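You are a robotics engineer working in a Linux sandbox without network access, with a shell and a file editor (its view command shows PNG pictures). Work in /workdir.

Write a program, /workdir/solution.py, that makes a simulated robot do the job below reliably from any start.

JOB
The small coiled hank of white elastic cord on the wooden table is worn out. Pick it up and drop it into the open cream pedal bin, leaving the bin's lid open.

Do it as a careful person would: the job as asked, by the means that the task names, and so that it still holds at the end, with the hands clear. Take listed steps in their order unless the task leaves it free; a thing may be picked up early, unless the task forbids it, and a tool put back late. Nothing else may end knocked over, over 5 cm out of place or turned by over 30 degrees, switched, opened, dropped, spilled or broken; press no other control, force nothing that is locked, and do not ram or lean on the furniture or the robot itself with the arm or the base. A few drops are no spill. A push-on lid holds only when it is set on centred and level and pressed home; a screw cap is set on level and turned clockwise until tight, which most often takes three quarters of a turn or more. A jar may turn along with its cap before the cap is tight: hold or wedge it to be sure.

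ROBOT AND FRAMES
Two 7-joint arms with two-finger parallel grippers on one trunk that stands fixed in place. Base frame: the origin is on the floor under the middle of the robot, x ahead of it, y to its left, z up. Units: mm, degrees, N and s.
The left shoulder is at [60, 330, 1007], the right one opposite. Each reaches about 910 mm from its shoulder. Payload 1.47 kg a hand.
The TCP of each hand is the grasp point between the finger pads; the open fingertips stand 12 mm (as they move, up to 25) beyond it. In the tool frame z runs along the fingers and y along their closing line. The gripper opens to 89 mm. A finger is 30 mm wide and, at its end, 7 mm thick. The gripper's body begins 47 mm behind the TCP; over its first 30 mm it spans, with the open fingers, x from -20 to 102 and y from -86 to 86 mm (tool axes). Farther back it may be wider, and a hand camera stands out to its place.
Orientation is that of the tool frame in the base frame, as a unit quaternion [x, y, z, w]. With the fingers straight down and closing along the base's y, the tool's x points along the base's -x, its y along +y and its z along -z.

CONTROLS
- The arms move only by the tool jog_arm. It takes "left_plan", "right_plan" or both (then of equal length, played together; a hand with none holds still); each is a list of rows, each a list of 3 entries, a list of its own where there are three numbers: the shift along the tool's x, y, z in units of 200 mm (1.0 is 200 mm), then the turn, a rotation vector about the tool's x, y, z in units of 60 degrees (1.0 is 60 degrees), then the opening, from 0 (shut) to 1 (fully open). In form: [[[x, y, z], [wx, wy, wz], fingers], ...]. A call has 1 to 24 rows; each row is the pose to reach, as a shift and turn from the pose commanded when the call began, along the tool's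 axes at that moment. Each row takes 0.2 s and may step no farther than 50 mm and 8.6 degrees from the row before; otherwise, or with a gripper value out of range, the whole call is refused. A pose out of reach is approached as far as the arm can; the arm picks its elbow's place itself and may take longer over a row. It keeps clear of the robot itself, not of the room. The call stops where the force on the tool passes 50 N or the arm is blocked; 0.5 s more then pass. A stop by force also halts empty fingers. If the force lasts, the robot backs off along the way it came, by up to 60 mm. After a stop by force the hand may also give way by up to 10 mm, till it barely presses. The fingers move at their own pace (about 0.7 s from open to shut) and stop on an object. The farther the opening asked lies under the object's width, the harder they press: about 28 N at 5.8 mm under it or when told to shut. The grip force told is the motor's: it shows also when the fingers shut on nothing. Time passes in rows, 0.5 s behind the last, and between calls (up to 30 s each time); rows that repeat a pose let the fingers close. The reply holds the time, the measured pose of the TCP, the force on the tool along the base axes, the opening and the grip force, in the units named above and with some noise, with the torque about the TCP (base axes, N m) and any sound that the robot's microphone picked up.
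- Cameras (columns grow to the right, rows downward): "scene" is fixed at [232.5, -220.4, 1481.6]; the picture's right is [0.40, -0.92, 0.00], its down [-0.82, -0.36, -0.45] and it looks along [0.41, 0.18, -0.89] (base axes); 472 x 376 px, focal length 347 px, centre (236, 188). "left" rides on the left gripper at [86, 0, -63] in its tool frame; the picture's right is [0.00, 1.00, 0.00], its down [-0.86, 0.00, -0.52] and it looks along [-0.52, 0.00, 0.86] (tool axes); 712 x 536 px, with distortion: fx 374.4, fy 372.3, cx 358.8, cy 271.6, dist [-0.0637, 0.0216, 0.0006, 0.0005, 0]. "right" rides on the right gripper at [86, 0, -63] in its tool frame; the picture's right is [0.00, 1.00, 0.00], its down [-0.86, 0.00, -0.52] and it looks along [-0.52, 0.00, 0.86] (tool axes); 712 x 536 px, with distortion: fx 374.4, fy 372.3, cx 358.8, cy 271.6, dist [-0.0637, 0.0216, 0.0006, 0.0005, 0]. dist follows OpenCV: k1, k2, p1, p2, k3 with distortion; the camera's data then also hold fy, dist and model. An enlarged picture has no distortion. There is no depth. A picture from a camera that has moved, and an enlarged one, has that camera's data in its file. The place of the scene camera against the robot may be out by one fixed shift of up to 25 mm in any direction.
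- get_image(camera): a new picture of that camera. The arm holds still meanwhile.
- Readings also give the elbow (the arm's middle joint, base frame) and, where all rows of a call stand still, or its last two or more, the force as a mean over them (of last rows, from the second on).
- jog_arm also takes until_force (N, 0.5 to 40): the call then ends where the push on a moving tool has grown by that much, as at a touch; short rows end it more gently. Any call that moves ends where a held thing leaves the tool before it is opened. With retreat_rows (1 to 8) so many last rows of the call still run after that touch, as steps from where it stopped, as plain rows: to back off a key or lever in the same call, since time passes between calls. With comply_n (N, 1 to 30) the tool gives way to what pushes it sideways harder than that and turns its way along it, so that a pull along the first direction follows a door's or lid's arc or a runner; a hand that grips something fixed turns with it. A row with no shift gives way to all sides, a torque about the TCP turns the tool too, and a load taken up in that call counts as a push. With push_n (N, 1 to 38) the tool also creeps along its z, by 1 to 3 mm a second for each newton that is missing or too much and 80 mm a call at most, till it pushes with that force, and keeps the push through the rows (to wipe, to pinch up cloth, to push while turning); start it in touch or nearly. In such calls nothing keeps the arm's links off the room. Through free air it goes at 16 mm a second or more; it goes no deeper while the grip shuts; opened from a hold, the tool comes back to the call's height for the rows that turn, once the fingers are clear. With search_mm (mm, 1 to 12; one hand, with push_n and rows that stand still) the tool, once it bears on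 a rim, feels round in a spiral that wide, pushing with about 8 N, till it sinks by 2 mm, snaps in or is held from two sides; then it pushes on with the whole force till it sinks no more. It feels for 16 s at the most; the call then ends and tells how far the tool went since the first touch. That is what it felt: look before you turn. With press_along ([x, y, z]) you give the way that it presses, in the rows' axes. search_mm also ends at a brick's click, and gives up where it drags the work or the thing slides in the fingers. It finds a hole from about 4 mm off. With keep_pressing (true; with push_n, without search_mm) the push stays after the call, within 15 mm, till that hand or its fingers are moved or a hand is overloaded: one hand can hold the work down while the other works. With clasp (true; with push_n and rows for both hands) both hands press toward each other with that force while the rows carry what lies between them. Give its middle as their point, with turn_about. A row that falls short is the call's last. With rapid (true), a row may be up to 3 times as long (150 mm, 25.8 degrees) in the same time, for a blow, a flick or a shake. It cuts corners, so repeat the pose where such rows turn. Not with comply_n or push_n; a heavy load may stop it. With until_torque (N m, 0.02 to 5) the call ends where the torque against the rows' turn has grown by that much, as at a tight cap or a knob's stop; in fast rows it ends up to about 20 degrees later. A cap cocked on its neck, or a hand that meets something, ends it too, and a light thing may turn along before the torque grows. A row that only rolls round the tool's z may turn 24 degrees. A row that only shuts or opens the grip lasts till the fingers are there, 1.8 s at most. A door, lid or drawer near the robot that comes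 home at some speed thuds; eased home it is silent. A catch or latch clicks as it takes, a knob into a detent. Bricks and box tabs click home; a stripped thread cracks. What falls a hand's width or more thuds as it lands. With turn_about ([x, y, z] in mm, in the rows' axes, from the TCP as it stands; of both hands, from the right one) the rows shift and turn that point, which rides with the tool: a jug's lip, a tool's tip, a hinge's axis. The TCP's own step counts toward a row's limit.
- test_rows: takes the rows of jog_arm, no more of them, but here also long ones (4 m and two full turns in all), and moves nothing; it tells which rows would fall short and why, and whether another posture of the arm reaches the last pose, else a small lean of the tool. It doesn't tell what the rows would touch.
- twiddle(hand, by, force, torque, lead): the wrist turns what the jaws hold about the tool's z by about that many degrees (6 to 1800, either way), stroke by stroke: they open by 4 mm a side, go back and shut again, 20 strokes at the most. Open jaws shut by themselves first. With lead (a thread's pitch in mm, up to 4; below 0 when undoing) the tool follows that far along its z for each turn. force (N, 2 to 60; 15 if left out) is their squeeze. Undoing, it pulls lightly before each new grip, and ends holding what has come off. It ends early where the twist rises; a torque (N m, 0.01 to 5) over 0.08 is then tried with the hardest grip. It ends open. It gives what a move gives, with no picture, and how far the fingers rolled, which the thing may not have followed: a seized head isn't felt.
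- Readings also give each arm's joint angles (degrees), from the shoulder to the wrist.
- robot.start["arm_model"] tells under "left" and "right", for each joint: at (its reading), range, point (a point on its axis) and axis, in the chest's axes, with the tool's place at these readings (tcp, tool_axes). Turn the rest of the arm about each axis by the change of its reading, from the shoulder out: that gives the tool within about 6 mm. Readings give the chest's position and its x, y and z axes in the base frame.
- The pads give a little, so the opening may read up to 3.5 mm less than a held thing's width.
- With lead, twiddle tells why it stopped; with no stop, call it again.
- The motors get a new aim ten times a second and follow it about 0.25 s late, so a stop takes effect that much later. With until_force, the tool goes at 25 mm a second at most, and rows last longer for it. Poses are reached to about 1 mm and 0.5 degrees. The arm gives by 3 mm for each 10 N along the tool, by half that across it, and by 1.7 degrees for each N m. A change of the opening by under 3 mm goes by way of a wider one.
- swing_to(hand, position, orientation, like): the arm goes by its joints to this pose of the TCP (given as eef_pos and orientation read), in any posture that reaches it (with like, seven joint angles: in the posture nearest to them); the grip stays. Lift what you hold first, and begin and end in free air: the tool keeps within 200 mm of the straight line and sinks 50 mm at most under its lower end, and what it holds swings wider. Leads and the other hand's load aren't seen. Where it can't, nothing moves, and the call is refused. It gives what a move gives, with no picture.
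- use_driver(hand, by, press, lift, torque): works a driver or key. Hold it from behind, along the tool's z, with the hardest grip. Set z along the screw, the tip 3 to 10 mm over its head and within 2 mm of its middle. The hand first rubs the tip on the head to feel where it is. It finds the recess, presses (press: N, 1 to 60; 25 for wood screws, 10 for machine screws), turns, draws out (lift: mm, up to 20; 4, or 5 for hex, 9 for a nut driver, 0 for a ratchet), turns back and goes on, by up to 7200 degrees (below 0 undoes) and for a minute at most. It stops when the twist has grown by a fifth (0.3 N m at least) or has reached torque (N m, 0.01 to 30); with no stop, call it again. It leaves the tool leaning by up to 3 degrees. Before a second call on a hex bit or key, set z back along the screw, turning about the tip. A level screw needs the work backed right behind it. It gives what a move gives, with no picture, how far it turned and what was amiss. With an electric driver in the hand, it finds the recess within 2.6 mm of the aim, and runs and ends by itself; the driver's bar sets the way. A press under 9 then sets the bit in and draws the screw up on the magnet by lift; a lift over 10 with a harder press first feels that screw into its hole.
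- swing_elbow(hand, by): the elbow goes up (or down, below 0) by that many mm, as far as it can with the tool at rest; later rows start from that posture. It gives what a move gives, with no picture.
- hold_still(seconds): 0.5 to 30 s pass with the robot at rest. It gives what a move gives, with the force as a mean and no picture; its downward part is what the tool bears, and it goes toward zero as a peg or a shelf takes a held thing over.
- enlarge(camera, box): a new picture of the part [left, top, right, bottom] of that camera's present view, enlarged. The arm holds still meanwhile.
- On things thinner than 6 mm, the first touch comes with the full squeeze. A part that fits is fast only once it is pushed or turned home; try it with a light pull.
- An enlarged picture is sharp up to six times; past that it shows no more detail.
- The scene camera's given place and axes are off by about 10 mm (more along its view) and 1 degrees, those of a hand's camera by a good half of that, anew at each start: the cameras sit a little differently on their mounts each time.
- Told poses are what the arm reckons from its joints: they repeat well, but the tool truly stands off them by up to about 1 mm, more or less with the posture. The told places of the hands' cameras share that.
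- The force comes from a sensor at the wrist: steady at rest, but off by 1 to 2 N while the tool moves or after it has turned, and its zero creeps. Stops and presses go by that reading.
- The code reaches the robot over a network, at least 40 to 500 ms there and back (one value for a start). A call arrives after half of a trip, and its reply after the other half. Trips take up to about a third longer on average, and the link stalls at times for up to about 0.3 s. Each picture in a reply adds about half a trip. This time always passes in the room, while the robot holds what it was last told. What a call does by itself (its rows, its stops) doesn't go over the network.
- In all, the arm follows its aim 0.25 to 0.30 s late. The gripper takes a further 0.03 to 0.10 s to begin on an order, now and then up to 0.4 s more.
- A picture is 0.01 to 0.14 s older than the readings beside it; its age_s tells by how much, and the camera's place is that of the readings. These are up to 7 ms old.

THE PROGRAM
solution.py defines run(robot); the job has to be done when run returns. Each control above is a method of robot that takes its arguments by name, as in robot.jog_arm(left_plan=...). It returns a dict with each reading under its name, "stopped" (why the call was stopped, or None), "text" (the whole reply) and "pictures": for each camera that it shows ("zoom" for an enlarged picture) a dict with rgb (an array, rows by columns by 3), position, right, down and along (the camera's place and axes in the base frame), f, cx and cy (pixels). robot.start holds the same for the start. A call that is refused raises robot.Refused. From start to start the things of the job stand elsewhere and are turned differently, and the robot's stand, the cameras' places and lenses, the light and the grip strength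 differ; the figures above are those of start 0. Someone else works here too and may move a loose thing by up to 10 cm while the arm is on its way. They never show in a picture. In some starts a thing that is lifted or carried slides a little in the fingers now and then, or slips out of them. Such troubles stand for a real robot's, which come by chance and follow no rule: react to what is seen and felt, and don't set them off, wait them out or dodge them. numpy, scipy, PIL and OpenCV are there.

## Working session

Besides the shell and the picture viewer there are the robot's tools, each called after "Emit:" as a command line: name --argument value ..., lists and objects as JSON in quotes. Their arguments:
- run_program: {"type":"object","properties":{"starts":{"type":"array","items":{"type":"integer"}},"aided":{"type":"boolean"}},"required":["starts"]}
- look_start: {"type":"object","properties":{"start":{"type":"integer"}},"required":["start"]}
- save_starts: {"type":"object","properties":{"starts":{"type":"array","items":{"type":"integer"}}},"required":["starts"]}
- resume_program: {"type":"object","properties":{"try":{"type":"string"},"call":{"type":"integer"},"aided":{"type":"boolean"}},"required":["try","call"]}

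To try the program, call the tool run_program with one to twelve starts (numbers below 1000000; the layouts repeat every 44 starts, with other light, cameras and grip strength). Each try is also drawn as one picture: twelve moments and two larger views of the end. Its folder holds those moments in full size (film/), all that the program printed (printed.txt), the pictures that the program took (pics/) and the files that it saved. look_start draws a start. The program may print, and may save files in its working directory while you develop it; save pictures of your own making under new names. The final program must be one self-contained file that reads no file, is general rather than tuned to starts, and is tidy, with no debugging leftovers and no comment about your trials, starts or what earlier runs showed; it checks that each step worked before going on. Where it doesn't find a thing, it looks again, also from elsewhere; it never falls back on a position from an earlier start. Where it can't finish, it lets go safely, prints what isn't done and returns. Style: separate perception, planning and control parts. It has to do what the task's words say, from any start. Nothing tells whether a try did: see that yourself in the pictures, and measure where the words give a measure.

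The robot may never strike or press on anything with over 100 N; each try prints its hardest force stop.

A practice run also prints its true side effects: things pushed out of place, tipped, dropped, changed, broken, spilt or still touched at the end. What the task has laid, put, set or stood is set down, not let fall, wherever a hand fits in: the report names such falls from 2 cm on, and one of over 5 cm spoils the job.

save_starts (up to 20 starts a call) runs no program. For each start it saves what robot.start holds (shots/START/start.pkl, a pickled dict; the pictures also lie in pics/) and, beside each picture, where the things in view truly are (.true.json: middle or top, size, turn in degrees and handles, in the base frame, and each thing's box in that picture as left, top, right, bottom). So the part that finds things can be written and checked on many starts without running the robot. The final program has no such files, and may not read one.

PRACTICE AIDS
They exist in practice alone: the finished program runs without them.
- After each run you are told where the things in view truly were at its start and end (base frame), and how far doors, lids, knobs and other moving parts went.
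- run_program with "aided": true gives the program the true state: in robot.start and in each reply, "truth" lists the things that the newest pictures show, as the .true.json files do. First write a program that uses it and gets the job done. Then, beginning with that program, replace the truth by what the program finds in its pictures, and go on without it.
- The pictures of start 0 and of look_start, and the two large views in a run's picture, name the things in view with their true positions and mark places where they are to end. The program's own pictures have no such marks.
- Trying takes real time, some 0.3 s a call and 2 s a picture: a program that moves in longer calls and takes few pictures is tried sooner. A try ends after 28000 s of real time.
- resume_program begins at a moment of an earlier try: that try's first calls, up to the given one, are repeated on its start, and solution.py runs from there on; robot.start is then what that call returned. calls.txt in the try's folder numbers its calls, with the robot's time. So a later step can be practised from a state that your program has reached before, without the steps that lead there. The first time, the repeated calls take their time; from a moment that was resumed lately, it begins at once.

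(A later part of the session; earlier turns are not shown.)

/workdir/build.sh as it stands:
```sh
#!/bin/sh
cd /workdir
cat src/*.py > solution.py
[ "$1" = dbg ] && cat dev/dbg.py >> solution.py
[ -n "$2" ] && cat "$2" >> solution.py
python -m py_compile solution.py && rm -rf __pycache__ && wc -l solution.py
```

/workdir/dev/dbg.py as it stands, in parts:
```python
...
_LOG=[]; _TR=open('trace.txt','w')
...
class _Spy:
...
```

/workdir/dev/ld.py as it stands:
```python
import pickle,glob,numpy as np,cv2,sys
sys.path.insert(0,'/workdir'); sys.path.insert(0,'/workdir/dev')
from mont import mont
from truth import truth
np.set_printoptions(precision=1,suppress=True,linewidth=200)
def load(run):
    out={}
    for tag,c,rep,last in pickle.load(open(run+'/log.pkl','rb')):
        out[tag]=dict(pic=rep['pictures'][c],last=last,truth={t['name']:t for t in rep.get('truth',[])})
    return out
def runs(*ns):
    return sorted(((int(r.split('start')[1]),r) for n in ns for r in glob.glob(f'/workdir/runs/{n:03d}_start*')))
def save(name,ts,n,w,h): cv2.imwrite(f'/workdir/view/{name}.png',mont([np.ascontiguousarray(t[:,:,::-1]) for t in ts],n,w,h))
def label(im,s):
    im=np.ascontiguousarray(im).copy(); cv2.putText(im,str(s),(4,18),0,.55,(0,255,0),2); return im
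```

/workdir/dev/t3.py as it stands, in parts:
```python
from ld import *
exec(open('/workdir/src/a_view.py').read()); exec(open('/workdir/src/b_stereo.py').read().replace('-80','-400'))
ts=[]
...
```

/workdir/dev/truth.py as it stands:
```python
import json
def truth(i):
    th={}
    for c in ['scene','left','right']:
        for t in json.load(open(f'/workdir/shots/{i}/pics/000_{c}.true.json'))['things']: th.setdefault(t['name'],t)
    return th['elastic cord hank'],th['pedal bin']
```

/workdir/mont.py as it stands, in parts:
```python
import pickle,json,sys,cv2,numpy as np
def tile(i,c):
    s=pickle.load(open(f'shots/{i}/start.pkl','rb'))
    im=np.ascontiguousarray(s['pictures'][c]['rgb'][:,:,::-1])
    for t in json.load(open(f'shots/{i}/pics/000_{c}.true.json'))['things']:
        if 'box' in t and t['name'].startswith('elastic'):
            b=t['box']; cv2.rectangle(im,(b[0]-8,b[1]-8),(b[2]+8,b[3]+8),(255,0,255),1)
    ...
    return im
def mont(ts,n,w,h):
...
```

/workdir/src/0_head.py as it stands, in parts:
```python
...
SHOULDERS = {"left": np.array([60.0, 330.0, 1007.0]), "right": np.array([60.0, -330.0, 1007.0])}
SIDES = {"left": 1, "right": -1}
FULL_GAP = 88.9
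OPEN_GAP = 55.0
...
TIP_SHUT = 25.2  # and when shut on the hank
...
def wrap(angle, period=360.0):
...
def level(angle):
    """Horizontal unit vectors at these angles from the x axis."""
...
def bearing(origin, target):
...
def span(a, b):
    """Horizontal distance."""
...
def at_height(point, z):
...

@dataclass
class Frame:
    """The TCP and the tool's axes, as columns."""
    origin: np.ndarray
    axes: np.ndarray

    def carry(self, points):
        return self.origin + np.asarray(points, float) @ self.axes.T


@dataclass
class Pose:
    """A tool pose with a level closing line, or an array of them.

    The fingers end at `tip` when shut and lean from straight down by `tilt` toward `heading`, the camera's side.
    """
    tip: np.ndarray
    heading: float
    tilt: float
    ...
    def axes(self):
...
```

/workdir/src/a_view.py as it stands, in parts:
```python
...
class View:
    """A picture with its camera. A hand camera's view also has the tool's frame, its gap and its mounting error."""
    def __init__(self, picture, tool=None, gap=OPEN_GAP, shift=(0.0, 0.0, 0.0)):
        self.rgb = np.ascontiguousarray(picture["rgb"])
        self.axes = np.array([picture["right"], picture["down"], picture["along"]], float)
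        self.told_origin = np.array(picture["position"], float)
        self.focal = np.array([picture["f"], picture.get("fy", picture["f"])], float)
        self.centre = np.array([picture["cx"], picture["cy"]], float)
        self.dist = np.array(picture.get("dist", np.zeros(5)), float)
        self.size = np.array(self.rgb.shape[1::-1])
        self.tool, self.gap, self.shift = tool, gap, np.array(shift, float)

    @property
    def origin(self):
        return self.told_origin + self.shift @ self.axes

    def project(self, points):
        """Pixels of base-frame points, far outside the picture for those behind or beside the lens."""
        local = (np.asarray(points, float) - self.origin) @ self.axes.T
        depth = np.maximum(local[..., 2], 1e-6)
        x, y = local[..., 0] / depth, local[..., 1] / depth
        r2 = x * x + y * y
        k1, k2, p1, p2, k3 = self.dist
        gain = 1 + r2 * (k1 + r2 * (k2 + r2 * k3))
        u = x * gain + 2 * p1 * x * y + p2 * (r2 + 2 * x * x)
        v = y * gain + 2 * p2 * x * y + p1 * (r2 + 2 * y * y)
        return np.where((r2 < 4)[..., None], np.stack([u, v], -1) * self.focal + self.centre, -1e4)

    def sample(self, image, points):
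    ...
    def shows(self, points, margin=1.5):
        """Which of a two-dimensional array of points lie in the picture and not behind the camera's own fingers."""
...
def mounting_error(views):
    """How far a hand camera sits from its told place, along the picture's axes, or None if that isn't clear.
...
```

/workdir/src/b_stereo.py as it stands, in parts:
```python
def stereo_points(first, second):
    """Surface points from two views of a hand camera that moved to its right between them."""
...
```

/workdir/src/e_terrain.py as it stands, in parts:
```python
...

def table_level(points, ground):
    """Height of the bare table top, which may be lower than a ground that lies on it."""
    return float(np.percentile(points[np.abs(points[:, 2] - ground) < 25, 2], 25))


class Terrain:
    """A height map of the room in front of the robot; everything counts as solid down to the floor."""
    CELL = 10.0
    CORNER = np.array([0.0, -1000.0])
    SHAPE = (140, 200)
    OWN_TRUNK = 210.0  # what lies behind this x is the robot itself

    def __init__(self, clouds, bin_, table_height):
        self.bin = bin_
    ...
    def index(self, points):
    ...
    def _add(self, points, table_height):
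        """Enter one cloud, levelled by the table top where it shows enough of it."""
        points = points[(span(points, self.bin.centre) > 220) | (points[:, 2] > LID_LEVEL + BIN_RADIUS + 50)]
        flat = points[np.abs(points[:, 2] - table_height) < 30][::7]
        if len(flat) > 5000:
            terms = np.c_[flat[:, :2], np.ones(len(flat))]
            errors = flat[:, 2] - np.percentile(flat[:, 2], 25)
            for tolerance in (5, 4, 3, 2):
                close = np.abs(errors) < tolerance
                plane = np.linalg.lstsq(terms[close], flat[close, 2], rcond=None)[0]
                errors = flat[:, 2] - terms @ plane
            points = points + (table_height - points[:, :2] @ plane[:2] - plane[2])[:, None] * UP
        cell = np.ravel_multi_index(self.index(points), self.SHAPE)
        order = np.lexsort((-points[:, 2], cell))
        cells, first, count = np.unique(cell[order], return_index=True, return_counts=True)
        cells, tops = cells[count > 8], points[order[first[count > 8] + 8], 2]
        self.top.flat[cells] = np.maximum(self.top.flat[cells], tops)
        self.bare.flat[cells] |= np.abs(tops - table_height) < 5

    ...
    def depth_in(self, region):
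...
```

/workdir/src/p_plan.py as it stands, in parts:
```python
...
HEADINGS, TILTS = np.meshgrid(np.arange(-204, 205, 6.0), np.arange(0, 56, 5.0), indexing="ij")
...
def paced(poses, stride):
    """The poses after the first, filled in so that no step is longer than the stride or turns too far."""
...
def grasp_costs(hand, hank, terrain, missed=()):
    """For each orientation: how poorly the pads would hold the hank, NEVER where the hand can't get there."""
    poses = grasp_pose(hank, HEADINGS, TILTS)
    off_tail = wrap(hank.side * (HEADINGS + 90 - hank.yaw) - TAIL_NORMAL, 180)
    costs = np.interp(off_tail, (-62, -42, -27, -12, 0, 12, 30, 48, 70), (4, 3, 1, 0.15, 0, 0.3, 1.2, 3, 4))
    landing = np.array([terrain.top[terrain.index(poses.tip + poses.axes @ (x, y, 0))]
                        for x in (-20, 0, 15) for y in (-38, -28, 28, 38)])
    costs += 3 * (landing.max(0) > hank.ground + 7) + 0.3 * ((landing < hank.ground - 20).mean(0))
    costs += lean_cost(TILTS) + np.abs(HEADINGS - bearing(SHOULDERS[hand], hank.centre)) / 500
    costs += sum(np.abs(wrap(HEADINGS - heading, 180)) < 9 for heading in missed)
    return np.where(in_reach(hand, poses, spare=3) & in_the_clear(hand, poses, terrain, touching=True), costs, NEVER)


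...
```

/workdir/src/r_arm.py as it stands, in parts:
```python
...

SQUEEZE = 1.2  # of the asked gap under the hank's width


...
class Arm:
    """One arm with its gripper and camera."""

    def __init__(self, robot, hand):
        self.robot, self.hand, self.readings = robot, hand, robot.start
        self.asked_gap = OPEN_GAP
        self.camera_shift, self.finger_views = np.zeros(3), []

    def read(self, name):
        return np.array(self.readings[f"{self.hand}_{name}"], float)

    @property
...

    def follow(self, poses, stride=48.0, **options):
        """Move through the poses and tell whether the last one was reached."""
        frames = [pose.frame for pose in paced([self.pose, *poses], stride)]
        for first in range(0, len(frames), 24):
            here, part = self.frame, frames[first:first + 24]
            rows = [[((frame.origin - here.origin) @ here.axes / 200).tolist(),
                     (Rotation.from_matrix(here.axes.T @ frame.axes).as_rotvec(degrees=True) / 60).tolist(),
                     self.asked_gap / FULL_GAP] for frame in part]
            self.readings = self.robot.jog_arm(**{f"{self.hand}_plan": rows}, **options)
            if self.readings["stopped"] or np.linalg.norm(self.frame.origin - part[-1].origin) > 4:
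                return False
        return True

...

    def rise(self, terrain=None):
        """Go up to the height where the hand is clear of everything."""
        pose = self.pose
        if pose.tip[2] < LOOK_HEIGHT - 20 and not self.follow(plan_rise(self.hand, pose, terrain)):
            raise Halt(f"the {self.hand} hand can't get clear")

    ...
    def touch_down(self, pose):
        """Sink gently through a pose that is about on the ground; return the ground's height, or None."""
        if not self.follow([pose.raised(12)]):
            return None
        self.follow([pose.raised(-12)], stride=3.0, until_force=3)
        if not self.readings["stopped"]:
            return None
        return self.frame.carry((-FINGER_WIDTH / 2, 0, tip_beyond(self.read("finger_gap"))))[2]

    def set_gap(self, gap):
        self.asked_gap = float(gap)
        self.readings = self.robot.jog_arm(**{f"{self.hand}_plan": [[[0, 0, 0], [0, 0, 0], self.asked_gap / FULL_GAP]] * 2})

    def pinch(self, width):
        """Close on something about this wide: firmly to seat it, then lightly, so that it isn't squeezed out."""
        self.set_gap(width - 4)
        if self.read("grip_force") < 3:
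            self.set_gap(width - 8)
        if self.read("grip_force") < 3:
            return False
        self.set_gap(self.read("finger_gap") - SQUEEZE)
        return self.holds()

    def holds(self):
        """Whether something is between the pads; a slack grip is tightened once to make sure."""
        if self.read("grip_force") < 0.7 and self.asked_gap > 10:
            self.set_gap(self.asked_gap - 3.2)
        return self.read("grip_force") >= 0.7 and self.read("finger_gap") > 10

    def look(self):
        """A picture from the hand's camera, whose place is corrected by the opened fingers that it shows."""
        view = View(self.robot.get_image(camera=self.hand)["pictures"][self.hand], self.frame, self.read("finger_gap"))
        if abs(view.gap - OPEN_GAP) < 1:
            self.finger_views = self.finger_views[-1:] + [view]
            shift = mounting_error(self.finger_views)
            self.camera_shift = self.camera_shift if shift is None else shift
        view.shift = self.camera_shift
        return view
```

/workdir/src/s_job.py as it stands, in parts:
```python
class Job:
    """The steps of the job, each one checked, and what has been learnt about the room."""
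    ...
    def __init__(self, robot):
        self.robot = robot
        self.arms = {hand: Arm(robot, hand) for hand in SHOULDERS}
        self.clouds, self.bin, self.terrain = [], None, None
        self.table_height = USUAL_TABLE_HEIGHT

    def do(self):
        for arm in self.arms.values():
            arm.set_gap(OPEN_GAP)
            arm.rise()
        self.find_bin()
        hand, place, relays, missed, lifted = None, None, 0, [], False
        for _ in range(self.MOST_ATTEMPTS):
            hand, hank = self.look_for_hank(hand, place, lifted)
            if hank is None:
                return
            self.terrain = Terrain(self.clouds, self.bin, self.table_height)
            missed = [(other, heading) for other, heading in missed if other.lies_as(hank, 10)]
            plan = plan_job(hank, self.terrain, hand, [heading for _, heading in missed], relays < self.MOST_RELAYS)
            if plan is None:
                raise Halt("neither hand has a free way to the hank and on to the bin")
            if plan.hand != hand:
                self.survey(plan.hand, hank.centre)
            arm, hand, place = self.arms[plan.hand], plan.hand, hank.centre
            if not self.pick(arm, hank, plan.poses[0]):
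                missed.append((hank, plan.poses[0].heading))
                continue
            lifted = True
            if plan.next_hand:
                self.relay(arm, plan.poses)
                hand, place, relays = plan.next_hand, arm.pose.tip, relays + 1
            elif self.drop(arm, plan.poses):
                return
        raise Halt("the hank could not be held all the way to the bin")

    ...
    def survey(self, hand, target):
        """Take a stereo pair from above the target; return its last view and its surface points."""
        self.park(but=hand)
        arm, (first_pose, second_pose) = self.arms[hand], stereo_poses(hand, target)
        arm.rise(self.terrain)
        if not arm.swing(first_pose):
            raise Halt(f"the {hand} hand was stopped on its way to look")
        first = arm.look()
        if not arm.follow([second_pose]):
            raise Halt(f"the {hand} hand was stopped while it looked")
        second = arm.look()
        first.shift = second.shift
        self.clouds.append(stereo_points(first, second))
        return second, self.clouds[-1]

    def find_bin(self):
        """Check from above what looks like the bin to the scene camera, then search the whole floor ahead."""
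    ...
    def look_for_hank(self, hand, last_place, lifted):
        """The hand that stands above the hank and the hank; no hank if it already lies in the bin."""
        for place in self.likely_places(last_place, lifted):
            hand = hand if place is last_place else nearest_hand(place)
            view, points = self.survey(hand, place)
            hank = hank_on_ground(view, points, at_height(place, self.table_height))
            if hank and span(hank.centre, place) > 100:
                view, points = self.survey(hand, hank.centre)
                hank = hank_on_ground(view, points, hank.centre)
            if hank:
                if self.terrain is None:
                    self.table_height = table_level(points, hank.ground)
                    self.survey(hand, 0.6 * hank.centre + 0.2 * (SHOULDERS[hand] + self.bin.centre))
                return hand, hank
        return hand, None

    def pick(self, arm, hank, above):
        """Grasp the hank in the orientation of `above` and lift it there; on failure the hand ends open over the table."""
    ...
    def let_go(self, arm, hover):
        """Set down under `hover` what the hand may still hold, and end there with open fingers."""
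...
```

```bash
cd /workdir && cat > dev/sub.py <<'E'
def sub(f,a,b):
    f='/workdir/src/'+f; s=open(f).read(); assert s.count(a)==1,(f,s.count(a),a); open(f,'w').write(s.replace(a,b))
def between(f,a,b,new):
    f='/workdir/src/'+f; s=open(f).read(); i=s.index(a); j=s.index(b,i+1) if b else len(s); open(f,'w').write(s[:i]+new+s[j:])
E
cd dev && python - <<'E'
from sub import *
sub('r_arm.py','SQUEEZE = 1.2  # of the asked gap under the hank\'s width\n','''LIGHT_GRIP = (1.1, 2.7)  # N; ample for the hank, which a hard grip squeezes out of the fingertips
GRIP_STIFFNESS = 3.3  # N for each mm that the asked gap lies under the hank's width
SLACK_GRIP = 0.6
''')
between('r_arm.py','    def __init__(self, robot, hand)','    def read(','''    def __init__(self, robot, hand):
        self.robot, self.hand, self.readings = robot, hand, robot.start
        self.aim, self.asked_gap = self.frame, OPEN_GAP
        camera = View(robot.start["pictures"][hand]).frame
        self.tool_in_camera = camera.inverse.then(self.frame)
        self.camera_shift, self.finger_views = np.zeros(3), []

''')
between('r_arm.py','    def follow(','    def rise(','''    def _arrived(self, readings, aim):
        """Take in the outcome of a move and tell whether it reached its aim."""
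        self.readings = readings
        arrived = not readings["stopped"] and np.linalg.norm(self.frame.origin - aim.origin) < 10
        self.aim = aim if arrived else self.frame
        return arrived

    def _jog(self, frames, **options):
        steps = [self.aim.inverse.then(frame) for frame in frames]
        rows = [[(step.origin / 200).tolist(), (Rotation.from_matrix(step.axes).as_rotvec(degrees=True) / 60).tolist(),
                 self.asked_gap / FULL_GAP] for step in steps]
        return self._arrived(self.robot.jog_arm(**{f"{self.hand}_plan": rows}, **options), frames[-1])

    def follow(self, poses, stride=47.0, **options):
        """Move through the poses and tell whether the last one was reached."""
        frames = [pose.frame for pose in paced([self.pose, *poses], stride)]
        return all(self._jog(frames[first:first + 24], **options) for first in range(0, len(frames), 24))

    def swing(self, pose):
        """Go through free air to the pose, in an elbow-up posture."""
        side, frame = SIDES[self.hand], pose.frame
        direction = float(bearing(SHOULDERS[self.hand], frame.origin))
        posture = [-side * direction, 15, 0, 105, 0, 55, float(side * wrap(pose.heading - direction))]
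        try:
            return self._arrived(self.robot.swing_to(hand=self.hand, position=frame.origin.tolist(), like=posture,
                                                     orientation=Rotation.from_matrix(frame.axes).as_quat().tolist()), frame)
        except self.robot.Refused:
            return self.follow([pose])

''')
between('r_arm.py','''    @property
    def pose(''','    def _arrived','''    @property
    def pose(self):
        """The pose that the arm aims at; the last joint tells on which turn its heading lies."""
        _, across, along = self.aim.axes.T
        rough = bearing(SHOULDERS[self.hand], self.aim.origin) + SIDES[self.hand] * self.read("joint angles")[6]
        heading = rough + wrap(np.degrees(np.arctan2(across[0], -across[1])) - rough)
        return Pose(self.aim.carry((0, 0, TIP_SHUT)), heading, np.degrees(np.arctan2(along @ level(heading), -along[2])))

''')
between('r_arm.py','    def set_gap(',None,'''    def set_gap(self, gap):
        self.asked_gap = float(gap)
        self._jog([self.aim] * 2)

    def pinch(self, width):
        """Close on something about this wide, then ease the grip until it is light; tell whether that worked."""
        self.set_gap(width - 2.5)
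        for _ in range(7):
            force = self.read("grip_force")
            if LIGHT_GRIP[0] <= force <= LIGHT_GRIP[1]:
                return True
            if self.asked_gap < width - 6:
                break
            self.set_gap(self.asked_gap + ((force - np.mean(LIGHT_GRIP)) / GRIP_STIFFNESS if force > SLACK_GRIP else -0.8))
        return self.read("grip_force") > SLACK_GRIP

    def holds(self):
        """Whether something is between the pads; a slack grip is tightened once to make sure."""
        if self.read("grip_force") < SLACK_GRIP and self.asked_gap > 10:
            self.set_gap(self.asked_gap - 3.2)
        return self.read("grip_force") >= SLACK_GRIP

    def look(self):
        """A picture from the hand's camera, whose place is corrected by the opened fingers that it shows."""
        view = View(self.robot.get_image(camera=self.hand)["pictures"][self.hand], gap=self.read("finger_gap"))
        view.tool = view.frame.then(self.tool_in_camera)
        if abs(view.gap - OPEN_GAP) < 1:
            self.finger_views = self.finger_views[-2:] + [view]
            shift = mounting_error(self.finger_views)
            self.camera_shift = self.camera_shift if shift is None else shift
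        view.shift = self.camera_shift
        return view


''')
between('0_head.py','''class Frame:''','''@dataclass
class Pose''','''class Frame:
    """An origin and its axes, as columns; that of a tool has the TCP as its origin."""
    origin: np.ndarray
    axes: np.ndarray

    @property
    def inverse(self):
        return Frame(-self.origin @ self.axes, self.axes.T)

    def carry(self, points):
        return self.origin + np.asarray(points, float) @ self.axes.T

    def then(self, inner):
        return Frame(self.carry(inner.origin), self.axes @ inner.axes)


''')
sub('a_view.py','''        self.told_origin = np.array(picture["position"], float)
''','''        self.frame = Frame(np.array(picture["position"], float), self.axes.T)  # as told
''')
sub('a_view.py','self.told_origin + self.shift @ self.axes','self.frame.carry(self.shift)')
between('e_terrain.py','def table_level','class Terrain','''def table_plane(points, height):
    """Slopes and offset of the bare table top, which lies near this height, or None if the points show too little of it."""
    flat = points[np.abs(points[:, 2] - height) < 30][::7]
    if len(flat) < 4000:
        return None
    terms = np.c_[flat[:, :2], np.ones(len(flat))]
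    errors = flat[:, 2] - np.percentile(flat[:, 2], 25)
    for tolerance in (5, 4, 3, 3, 2):
        close = np.abs(errors) < tolerance
        plane = np.linalg.lstsq(terms[close], flat[close, 2], rcond=None)[0]
        errors = flat[:, 2] - terms @ plane
    return plane


def table_level(points, hank):
    """Height of the bare table top at the hank, which may lie higher, on something else."""
    plane = table_plane(points, hank.ground)
    return hank.ground if plane is None else float(hank.centre[:2] @ plane[:2] + plane[2])


''')
between('e_terrain.py','''        flat = points[np.abs(points[:, 2] - table_height)''','''            points = points + (table_height''','''        plane = table_plane(points, table_height)
        if plane is not None:
''')
sub('s_job.py','table_level(points, hank.ground)','table_level(points, hank)')
between('p_plan.py','    landing = np.array(','    costs += lean_cost','''    under_fingers = terrain.index([poses.tip + poses.axes @ (x, y, 0) for x in (-20, 0, 15) for y in (-38, -28, 28, 38)])
    tops, broad_tops = terrain.top[under_fingers], ndimage.grey_opening(terrain.top, 5)[under_fingers]
    costs += 3 * (np.maximum(broad_tops - 7, tops - 18).max(0) > hank.ground) + 0.3 * (tops < hank.ground - 20).mean(0)
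''')
sub('s_job.py','self.clouds, self.bin, self.terrain = [], None, None','self.clouds, self.bin, self.terrain = {}, None, None')
sub('s_job.py','Terrain(self.clouds, ','Terrain(self.clouds.values(), ')
sub('s_job.py','''        self.clouds.append(stereo_points(first, second))
        return second, self.clouds[-1]''','''        points = stereo_points(first, second)
        self.clouds[hand, *np.round(target[:2] / 100)] = points  # a new look at a place replaces the old one
        return second, points''')
E
cd .. && cat > dev/x1.py <<'E'


# ---- experiment: hold statistics
def run(robot):
    global LIGHT_GRIP
    job=Job(_Spy(robot)); _LOG.clear()
    for arm in job.arms.values(): arm.set_gap(OPEN_GAP); arm.rise()
    job.find_bin(); place=None; hand=None; home=None; shots=[]
    try:
      for cyc in range(NCYC):
        LIGHT_GRIP=LEVELS[cyc%len(LEVELS)]
        hand,hank=job.look_for_hank(hand,place,False); _LOG.clear()
        T=job.terrain=Terrain(job.clouds.values(),job.bin,job.table_height)
        if home is None:
            d=T.depth_in(T.bare)*(span(T.cells,SHOULDERS['left'])<600); home=T.cells.reshape(-1,3)[d.argmax()]; print('home',home,d.max())
        c=grasp_costs('left',hank,T)
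        if hand!='left': job.survey('left',hank.centre); hand='left'
        k=np.unravel_index(c.argmin(),c.shape); arm=job.arms['left']; place=hank.centre
        above=Pose(at_height(hank.centre,hank.ground+45),HEADINGS[k],TILTS[k]); st={}
        op=Arm.pinch
        def pinch(a,w):
            n=job.robot.n; v0=a.finger_views[-1].rgb; r=op(a,w); st.update(w=round(w,1),gap=float(a.read('finger_gap')),gf=float(a.read('grip_force')),calls=job.robot.n-n,ok=bool(r))
            shots.append([cyc,v0,a.look().rgb]); return r
        Arm.pinch=pinch; ok=job.pick(arm,hank,above); Arm.pinch=op
        head=f"C{cyc} lvl {LIGHT_GRIP[0]} side {hank.side} tilt {above.tilt:.0f} off {wrap(hank.side*(above.heading+90-hank.yaw)-62,180):.0f} {st}"
        if not ok: print(head,'PICKFAIL' if not st.get('ok') else 'LIFTLOSS'); continue
        t0=arm.readings['time_s']; H=Pose(at_height(home,above.tip[2]),float(bearing(SHOULDERS['left'],home)),0.); out=[]
        ok=arm.follow([H]) and arm.holds()
        for rep in range(8):
            if not ok: break
            out.append(f"{arm.read('finger_gap')}/{arm.read('grip_force')}")
            ok=arm.follow([replace(H,tip=H.tip+[0,45*np.sin(j*np.pi/6),20-20*np.cos(j*np.pi/6)]) for j in range(1,13)]) and arm.holds()
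        print(head,'OK' if ok else 'LOST',round(arm.readings['time_s']-t0,1),' '.join(out))
        job.let_go(arm,H if ok else arm.pose); place=arm.pose.tip
    except Halt as e: print('halt',e)
    pickle.dump([[s[0]]+[im[250:480,200:520] for im in s[1:]] for s in shots],open('shots.pkl','wb'))
_print=print; _OUT=open('res.txt','w')
def print(*a): _print(*a,file=_OUT,flush=True)
NCYC=14; LEVELS=[(1.1,2.7),(1.1,2.7),(5,9)]
E
./build.sh dbg dev/x1.py
```

```text
1125 solution.py
```

Emit:
run_program --starts '[0,15,21,26]'

```text
start 0: the program crashed; ended at 2 s after 1 calls; force stops 0; side effects: none; picture: runs/028_start0/film.png
truly, at the start (base frame, mm): elastic cord hank middle [692.0, 70.0, 753.0], turned -63.0 degrees; pedal bin middle [522.0, -218.0, 172.0], turned -109.0 degrees; sponge middle [911.0, -515.0, 816.0]
truly, at the end (base frame, mm): elastic cord hank middle [692.0, 70.0, 753.0], turned -63.0 degrees; pedal bin middle [522.0, -218.0, 172.0], turned -109.0 degrees; sponge middle [911.0, -515.0, 816.0]
Traceback (most recent call last):
  File "solution.py", line 1093, in run
    for arm in job.arms.values(): arm.set_gap(OPEN_GAP); arm.rise()
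                                  ~~~~~~~~~~~^^^^^^^^^^
  File "solution.py", line 812, in set_gap
    self._jog([self.aim] * 2)
    ~~~~~~~~~^^^^^^^^^^^^^^^^
  File "solution.py", line 769, in _jog
    return self._arrived(self.robot.jog_arm(**{f"{self.hand}_plan": rows}, **options), frames[-1])
                         ~~~~~~~~~~~~~~~~~~^^^^^^^^^^^^^^^^^^^^^^^^^^^^^^^^^^^^^^^^^^
  File "solution.py", line 1080, in call
    _t('  '*_D[0]+f"#{s.n} t{L['time_s']} {name} {h} n{len(k.get(h+'_plan',[]))} {L[h+'_eef_pos']} gap {L[h+'_finger_gap']} gf {L[h+'_grip_force']} F {L[h+'_force']} el {np.round(L[h+'_elbow'])} {L['stopped'] or ''} {ex or ''}")
    ~~^^^^^^^^^^^^^^^^^^^^^^^^^^^^^^^^^^^^^^^^^^^^^^^^^^^^^^^^^^^^^^^^^^^^^^^^^^^^^^^^^^^^^^^^^^^^^^^^^^^^^^^^^^^^^^^^^^^^^^^^^^^^^^^^^^^^^^^^^^^^^^^^^^^^^^^^^^^^^^^^^^^^^^^^^^^^^^^^^^^^^^^^^^^^^^^^^^^^^^^^^^^^^^^^^^^^^^^^^^^^^^
  File "solution.py", line 1040, in _t
    def _t(*a): print(*a,file=_TR,flush=True)
                ~~~~~^^^^^^^^^^^^^^^^^^^^^^^^
TypeError: print() got an unexpected keyword argument 'file'

start 15: the program crashed; ended at 1 s after 1 calls; force stops 0; side effects: none; picture: runs/028_start15/film.png
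truly, at the start (base frame, mm): elastic cord hank middle [452.0, 266.0, 753.0], turned 1.0 degrees; pedal bin middle [531.0, -401.0, 172.0], turned 128.0 degrees; cotton square middle [675.0, 34.0, 763.0], its own corners [[571.0, 136.0, 764.0], [569.0, -58.0, 763.0], [767.0, -61.0, 763.0], [768.0, 133.0, 763.0]], 100% lying open; wool pressing mat middle [680.0, 38.0, 756.0], turned -90.0 degrees; stiff felt square middle [715.0, 225.0, 751.0], turned -96.0 degrees; die press lever middle [756.0, 330.0, 881.0], turned to -0.0 degrees (shut 0.0, open 36.0); stiff felt square middle [783.0, 225.0, 751.0], turned -87.0 degrees
truly, at the end (base frame, mm): elastic cord hank middle [452.0, 266.0, 753.0], turned 1.0 degrees; pedal bin middle [531.0, -401.0, 172.0], turned 128.0 degrees; cotton square middle [675.0, 34.0, 763.0], its own corners [[571.0, 136.0, 764.0], [569.0, -58.0, 763.0], [767.0, -61.0, 763.0], [768.0, 133.0, 763.0]], 100% lying open; wool pressing mat middle [680.0, 38.0, 756.0], turned -90.0 degrees; stiff felt square middle [715.0, 225.0, 751.0], turned -96.0 degrees; die press lever middle [756.0, 330.0, 881.0], turned to -0.0 degrees (shut 0.0, open 36.0); stiff felt square middle [783.0, 225.0, 751.0], turned -87.0 degrees
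truly, parts that move: die press lever turns from 0 (shut) to 36 (open) degrees: -0 at the start, -0 to -0 on the way, -0 at the end
Traceback (most recent call last):
  File "solution.py", line 1093, in run
    for arm in job.arms.values(): arm.set_gap(OPEN_GAP); arm.rise()
                                  ~~~~~~~~~~~^^^^^^^^^^
  File "solution.py", line 812, in set_gap
    self._jog([self.aim] * 2)
    ~~~~~~~~~^^^^^^^^^^^^^^^^
  File "solution.py", line 769, in _jog
    return self._arrived(self.robot.jog_arm(**{f"{self.hand}_plan": rows}, **options), frames[-1])
                         ~~~~~~~~~~~~~~~~~~^^^^^^^^^^^^^^^^^^^^^^^^^^^^^^^^^^^^^^^^^^
  File "solution.py", line 1080, in call
    _t('  '*_D[0]+f"#{s.n} t{L['time_s']} {name} {h} n{len(k.get(h+'_plan',[]))} {L[h+'_eef_pos']} gap {L[h+'_finger_gap']} gf {L[h+'_grip_force']} F {L[h+'_force']} el {np.round(L[h+'_elbow'])} {L['stopped'] or ''} {ex or ''}")
    ~~^^^^^^^^^^^^^^^^^^^^^^^^^^^^^^^^^^^^^^^^^^^^^^^^^^^^^^^^^^^^^^^^^^^^^^^^^^^^^^^^^^^^^^^^^^^^^^^^^^^^^^^^^^^^^^^^^^^^^^^^^^^^^^^^^^^^^^^^^^^^^^^^^^^^^^^^^^^^^^^^^^^^^^^^^^^^^^^^^^^^^^^^^^^^^^^^^^^^^^^^^^^^^^^^^^^^^^^^^^^^^^
  File "solution.py", line 1040, in _t
    def _t(*a): print(*a,file=_TR,flush=True)
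                ~~~~~^^^^^^^^^^^^^^^^^^^^^^^^
TypeError: print() got an unexpected keyword argument 'file'

start 21: the program crashed; ended at 1 s after 1 calls; force stops 0; side effects: none; picture: runs/028_start21/film.png
truly, at the start (base frame, mm): elastic cord hank middle [737.0, 348.0, 753.0], turned -48.0 degrees; pedal bin middle [433.0, -171.0, 172.0], turned -109.0 degrees
truly, at the end (base frame, mm): elastic cord hank middle [737.0, 348.0, 753.0], turned -48.0 degrees; pedal bin middle [433.0, -171.0, 172.0], turned -109.0 degrees
Traceback (most recent call last):
  File "solution.py", line 1093, in run
    for arm in job.arms.values(): arm.set_gap(OPEN_GAP); arm.rise()
                                  ~~~~~~~~~~~^^^^^^^^^^
  File "solution.py", line 812, in set_gap
    self._jog([self.aim] * 2)
    ~~~~~~~~~^^^^^^^^^^^^^^^^
  File "solution.py", line 769, in _jog
    return self._arrived(self.robot.jog_arm(**{f"{self.hand}_plan": rows}, **options), frames[-1])
                         ~~~~~~~~~~~~~~~~~~^^^^^^^^^^^^^^^^^^^^^^^^^^^^^^^^^^^^^^^^^^
  File "solution.py", line 1080, in call
    _t('  '*_D[0]+f"#{s.n} t{L['time_s']} {name} {h} n{len(k.get(h+'_plan',[]))} {L[h+'_eef_pos']} gap {L[h+'_finger_gap']} gf {L[h+'_grip_force']} F {L[h+'_force']} el {np.round(L[h+'_elbow'])} {L['stopped'] or ''} {ex or ''}")
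    ~~^^^^^^^^^^^^^^^^^^^^^^^^^^^^^^^^^^^^^^^^^^^^^^^^^^^^^^^^^^^^^^^^^^^^^^^^^^^^^^^^^^^^^^^^^^^^^^^^^^^^^^^^^^^^^^^^^^^^^^^^^^^^^^^^^^^^^^^^^^^^^^^^^^^^^^^^^^^^^^^^^^^^^^^^^^^^^^^^^^^^^^^^^^^^^^^^^^^^^^^^^^^^^^^^^^^^^^^^^^^^^^
  File "solution.py", line 1040, in _t
    def _t(*a): print(*a,file=_TR,flush=True)
                ~~~~~^^^^^^^^^^^^^^^^^^^^^^^^
TypeError: print() got an unexpected keyword argument 'file'

start 26: the program crashed; ended at 1 s after 1 calls; force stops 0; side effects: none; picture: runs/028_start26/film.png
truly, at the start (base frame, mm): elastic cord hank middle [597.0, 297.0, 753.0], turned -68.0 degrees; pedal bin middle [562.0, -303.0, 172.0], turned -84.0 degrees; sponge middle [1008.0, -220.0, 816.0]; cotton square middle [775.0, 134.0, 763.0], its own corners [[671.0, 235.0, 764.0], [669.0, 42.0, 763.0], [867.0, 39.0, 763.0], [868.0, 232.0, 763.0]], 100% lying open; wool pressing mat middle [780.0, 138.0, 756.0], turned -90.0 degrees
truly, at the end (base frame, mm): elastic cord hank middle [597.0, 297.0, 753.0], turned -68.0 degrees; pedal bin middle [562.0, -303.0, 172.0], turned -84.0 degrees; sponge middle [1008.0, -220.0, 816.0]; cotton square middle [775.0, 134.0, 763.0], its own corners [[671.0, 235.0, 764.0], [669.0, 42.0, 763.0], [867.0, 39.0, 763.0], [868.0, 232.0, 763.0]], 100% lying open; wool pressing mat middle [780.0, 138.0, 756.0], turned -90.0 degrees
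Traceback (most recent call last):
  File "solution.py", line 1093, in run
    for arm in job.arms.values(): arm.set_gap(OPEN_GAP); arm.rise()
                                  ~~~~~~~~~~~^^^^^^^^^^
  File "solution.py", line 812, in set_gap
    self._jog([self.aim] * 2)
    ~~~~~~~~~^^^^^^^^^^^^^^^^
  File "solution.py", line 769, in _jog
    return self._arrived(self.robot.jog_arm(**{f"{self.hand}_plan": rows}, **options), frames[-1])
                         ~~~~~~~~~~~~~~~~~~^^^^^^^^^^^^^^^^^^^^^^^^^^^^^^^^^^^^^^^^^^
  File "solution.py", line 1080, in call
    _t('  '*_D[0]+f"#{s.n} t{L['time_s']} {name} {h} n{len(k.get(h+'_plan',[]))} {L[h+'_eef_pos']} gap {L[h+'_finger_gap']} gf {L[h+'_grip_force']} F {L[h+'_force']} el {np.round(L[h+'_elbow'])} {L['stopped'] or ''} {ex or ''}")
    ~~^^^^^^^^^^^^^^^^^^^^^^^^^^^^^^^^^^^^^^^^^^^^^^^^^^^^^^^^^^^^^^^^^^^^^^^^^^^^^^^^^^^^^^^^^^^^^^^^^^^^^^^^^^^^^^^^^^^^^^^^^^^^^^^^^^^^^^^^^^^^^^^^^^^^^^^^^^^^^^^^^^^^^^^^^^^^^^^^^^^^^^^^^^^^^^^^^^^^^^^^^^^^^^^^^^^^^^^^^^^^^^
  File "solution.py", line 1040, in _t
    def _t(*a): print(*a,file=_TR,flush=True)
                ~~~~~^^^^^^^^^^^^^^^^^^^^^^^^
TypeError: print() got an unexpected keyword argument 'file'
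```

```bash
cd /workdir && sed -i 's/^def print(\*a): .*/def print(*a,file=_OUT,flush=True): _print(*a,file=file,flush=True)/' dev/x1.py && sed -i 's/self.clouds\[hand, \*np.round(target\[:2\] \/ 100)\]/self.clouds[(hand, *np.round(target[:2] \/ 100))]/' src/s_job.py && ./build.sh dbg dev/x1.py
```

```text
1125 solution.py
```

Emit:
run_program --starts '[21]'

```text
start 21: the program ran to its end; ended at 592 s after 362 calls; force stops 0; side effects: elastic hank on the floor; picture: runs/029_start21/film.png
truly, at the start (base frame, mm): elastic cord hank middle [737.0, 348.0, 753.0], turned -48.0 degrees; pedal bin middle [433.0, -171.0, 172.0], turned -109.0 degrees
truly, at the end (base frame, mm): elastic cord hank middle [-168.0, 1017.0, 3.0], turned 57.0 degrees; pedal bin middle [433.0, -171.0, 172.0], turned -109.0 degrees
truly, parts that move: die press lever turns from 0 (shut) to 36 (open) degrees: -0 at the start, -0 to -0 on the way, -0 at the end
```

```bash
cd /workdir; cat runs/029_start21/res.txt | tr -d "'{}:,"; cat > dev/shots.py <<'E'
from ld import *
S=pickle.load(open(sys.argv[1]+'/shots.pkl','rb'))
save('a',[label(np.hstack([s[1][30:200,30:290],s[2][30:200,70:250]]),s[0]) for s in S],3,440,170)
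E
python dev/shots.py runs/029_start21
```

```text
home [640. 480. 741.] 82.46211251235322
C0 lvl 1.1 side 1 tilt 0 off 0  PICKFAIL
C1 lvl 1.1 side 1 tilt 0 off -2 w 25.3 gap 25.5 gf 1.4 calls 6 ok True OK 28.7 25.5/1.2 25.5/1.0 25.5/1.1 25.5/0.7 25.5/1.1 25.5/1.3 25.5/1.1 25.5/0.6
C2 lvl 5 side 1 tilt 0 off 0 w 25.3 gap 25.8 gf 8.4 calls 1 ok True OK 25.9 25.8/7.2 25.8/7.1 25.8/7.3 25.1/6.2 25.1/6.1 25.1/6.1 25.1/5.9 25.1/5.2
C3 lvl 1.1 side 1 tilt 0 off 2 w 25.0 gap 25.1 gf 2.4 calls 8 ok True OK 26.8 25.1/2.4 25.1/2.4 25.1/2.5 25.1/2.8 25.1/2.3 25.1/2.5 25.1/2.5 25.1/2.3
C4 lvl 1.1 side 1 tilt 0 off 0 w 25.0 gap 25.1 gf 2.5 calls 6 ok True OK 25.8 25.1/2.0 25.1/1.6 25.1/2.2 25.1/2.2 25.1/2.2 25.1/2.5 25.1/2.2 25.1/1.9
C5 lvl 5 side 1 tilt 0 off 0 w 25.0 gap 24.3 gf 5.1 calls 1 ok True LIFTLOSS
C6 lvl 1.1 side 1 tilt 0 off -4 w 26.6 gap 26.2 gf 1.5 calls 6 ok True OK 26.6 26.2/0.9 26.2/0.8 26.2/1.3 26.2/1.2 26.2/1.5 26.2/1.2 26.2/1.3 26.2/1.2
C7 lvl 1.1 side 1 tilt 0 off -4 w 26.6 gap 25.8 gf 2.2 calls 7 ok True LOST 2.1 
C8 lvl 5 side 1 tilt 0 off -4 w 27.1 gap 26.2 gf 7.5 calls 2 ok True LOST 12.8 26.2/7.3 26.2/7.7 26.2/7.2 26.2/7.5
C9 lvl 1.1 side -1 tilt 0 off -2 w 26.2 gap 24.3 gf 1.2 calls 1 ok True OK 27.6 24.7/1.4 24.7/1.0 24.7/1.4 24.7/1.1 24.7/0.8 24.7/1.1 24.7/1.0 24.7/0.9
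C10 lvl 1.1 side -1 tilt 0 off -2 w 26.2 gap 25.1 gf 1.1 calls 4 ok True OK 26.7 25.1/1.4 25.1/1.3 25.1/0.6 25.1/0.8 25.1/0.7 25.1/0.8 25.1/1.2 25.1/1.0
C11 lvl 5 side -1 tilt 0 off -2 w 26.2 gap 24.7 gf 5.0 calls 2 ok True LOST 7.0 24.7/3.9 24.7/4.0
halt the hank was not found on the table
```

View /workdir/view/a.png

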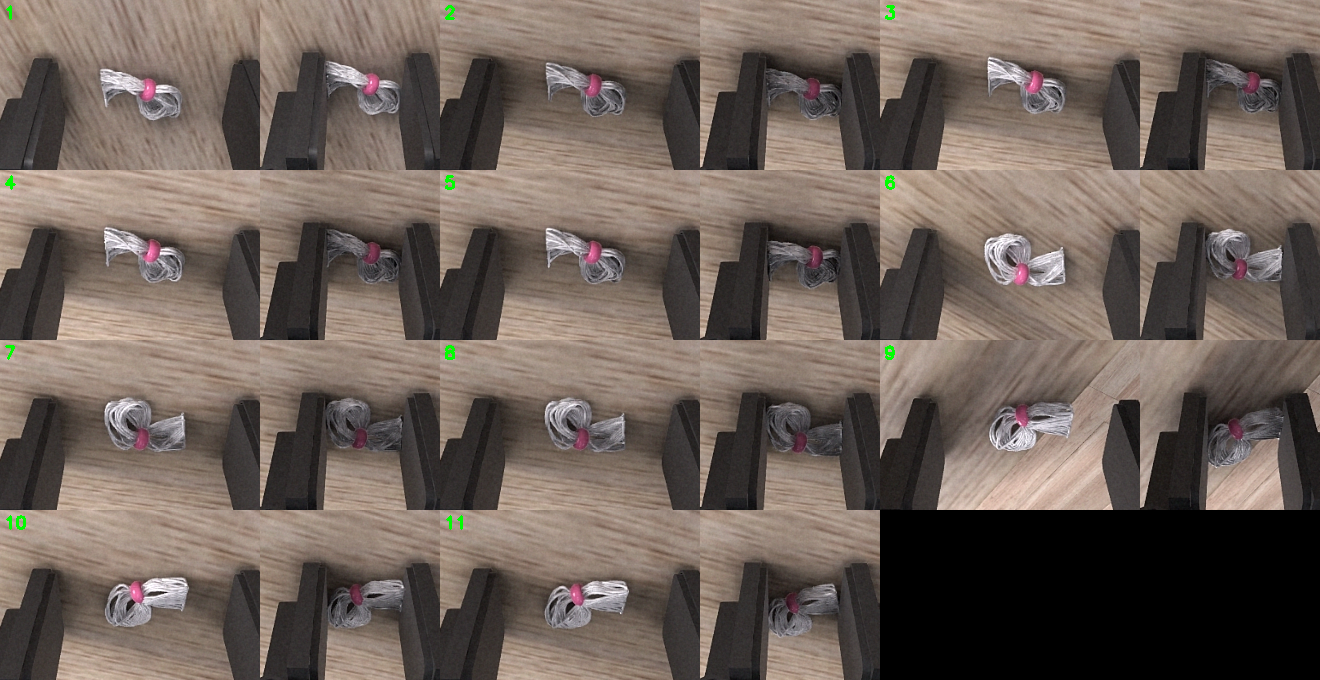

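```bash
cd /workdir && cat > dev/pinches.py <<'E'
import re,sys
for r in sys.argv[1:]:
    L=open(r+'/trace.txt').read().split('\n'); 
    for i,l in enumerate(L):
        if 'pinch(' in l:
            j=i-1; o=[]
            while 'jog_arm' in L[j] or 'holds' in L[j]:
                m=re.search(r'ask (\S+) gap (\S+) gf (\S+)',L[j]) or re.search(r'()gap (\S+) gf (\S+)',L[j])
                if m: o.append(f'{m[1]}>{m[2]}/{m[3]}')
                j-=1
            print(l.strip(),' '.join(o[::-1]))
E
python dev/pinches.py runs/029_start21; grep -E "find_hank|touch_down|table_level|^pick" runs/029_start21/trace.txt | head -40 | cut -c1-150
```

```text
pinch(left, 25.3) -> True >25.8/7.3 >25.5/3.2 >25.5/3.1 >25.5/0.6 >25.5/4.2 >25.5/1.4
pinch(left, 25.3) -> True >25.8/8.4
pinch(left, 25.0) -> True >25.5/7.7 >25.5/3.4 >25.5/3.3 >25.5/3.3 >25.1/0.1 >25.1/0.2 >25.1/4.1 >25.1/2.4
pinch(left, 25.0) -> True >25.1/6.7 >25.1/4.5 >25.1/0.7 >25.1/0.4 >25.1/5.6 >25.1/2.5
pinch(left, 25.0) -> True >24.3/5.1
pinch(left, 26.6) -> True >27.0/5.0 >27.0/5.3 >26.2/0.3 >26.2/5.0 >26.2/1.0 >26.2/1.5
pinch(left, 26.6) -> True >27.0/4.9 >27.0/5.3 >26.2/0.7 >26.2/0.2 >26.2/5.0 >25.8/0.6 >25.8/2.2
pinch(left, 27.1) -> True >26.2/3.6 >26.2/7.5
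pinch(left, 26.2) -> True >24.3/1.2
pinch(left, 26.2) -> True >25.1/3.4 >25.1/3.4 >25.1/1.0 >25.1/1.1
pinch(left, 26.2) -> True >23.9/0.0 >24.7/5.0
  find_hank([736. 382. 750.], 40) -> Hank([737.  377.1 750. ] yaw -50 side 1 sc 0.83)
  find_hank([737.  377.1 750. ], 400) -> Hank([735.2 347.8 750. ] yaw -50 side 1 sc 0.82)
  find_hank([735.2 347.8 744.6], 60) -> Hank([735.1 347.5 744.6] yaw -50 side 1 sc 0.81)
  table_level(arr(243072, 3), Hank([735.1 347.5 744.6] yaw -50 side 1 sc 0.81)) -> 741.0
pick(left, Hank([735.1 347.5 744.6] yaw -50 side 1 sc 0.81), Pose([735.1 347.5 786.1] -78 0)) ...
  find_hank([735.1 347.5 744.6], 30) -> None
pick -> False
  find_hank([735.1 347.5 741. ], 400) -> Hank([735.9 285.3 741. ] yaw -78 side 1 sc 0.83)
  find_hank([735.9 285.3 749.3], 60) -> Hank([735.7 285.6 749.3] yaw -78 side 1 sc 0.84)
pick(left, Hank([735.7 285.6 749.3] yaw -78 side 1 sc 0.84), Pose([735.7 285.6 790.8] 72 0)) ...
  find_hank([735.7 285.6 749.3], 30) -> Hank([737.3 283.1 749.3] yaw -78 side 1 sc 0.84)
  touch_down(left, Pose([738.3 284.4 746.1] 72 0)) -> 748.9
  find_hank([737.3 283.1 752.4], 30) -> Hank([738.  285.  752.4] yaw -82 side 1 sc 0.81)
pick -> True
  touch_down(left, Pose([640.  480.  745.8] 15 0)) -> 749.2
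  find_hank([639.  480.6 741. ], 400) -> Hank([636.6 482.5 741. ] yaw -140 side 1 sc 0.83)
  find_hank([636.6 482.5 748.5], 60) -> Hank([636.5 482.  748.5] yaw -140 side 1 sc 0.83)
pick(left, Hank([636.5 482.  748.5] yaw -140 side 1 sc 0.83), Pose([636.5 482.  790. ] 12 0)) ...
  find_hank([636.5 482.  748.5], 30) -> Hank([635.7 481.4 748.5] yaw -142 side 1 sc 0.83)
  touch_down(left, Pose([635.9 480.7 745.3] 12 0)) -> 748.8
  find_hank([635.7 481.4 752.3], 30) -> Hank([639.3 482.1 752.3] yaw -142 side 1 sc 0.82)
pick -> True
  touch_down(left, Pose([640. 480. 745.] 15 0)) -> 749.5
  find_hank([639.2 479.7 741. ], 400) -> Hank([637.4 481.1 741. ] yaw -142 side 1 sc 0.82)
  find_hank([637.4 481.1 749.7], 60) -> Hank([637.3 480.7 749.7] yaw -142 side 1 sc 0.83)
pick(left, Hank([637.3 480.7 749.7] yaw -142 side 1 sc 0.83), Pose([637.3 480.7 791.2] 12 0)) ...
  find_hank([637.3 480.7 749.7], 30) -> Hank([637.1 480.1 749.7] yaw -148 side 1 sc 0.85)
  touch_down(left, Pose([635.4 479.2 746.5] 12 0)) -> 748.9
  find_hank([637.1 480.1 752.4], 30) -> Hank([639.7 480.7 752.4] yaw -148 side 1 sc 0.83)
pick -> True
  touch_down(left, Pose([640.  480.  746.2] 15 0)) -> 749.1
  find_hank([640.6 479.  741. ], 400) -> Hank([639.7 481.4 741. ] yaw -140 side 1 sc 0.82)
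  find_hank([639.7 481.4 748. ], 60) -> Hank([639.6 480.9 748. ] yaw -140 side 1 sc 0.83)
pick(left, Hank([639.6 480.9 748. ] yaw -140 side 1 sc 0.83), Pose([639.6 480.9 789.5] 12 0)) ...
  find_hank([639.6 480.9 748. ], 30) -> Hank([638.2 479.7 748. ] yaw -148 side 1 sc 0.83)
  touch_down(left, Pose([636.5 478.8 744.8] 12 0)) -> 749.0
  find_hank([638.2 479.7 752.5], 30) -> Hank([641.9 480.9 752.5] yaw -148 side 1 sc 0.82)
pick -> True
  touch_down(left, Pose([640.  480.  744.5] 15 0)) -> 749.2
  find_hank([639.9 480.6 741. ], 400) -> Hank([639.  482.4 741. ] yaw -140 side 1 sc 0.82)
```

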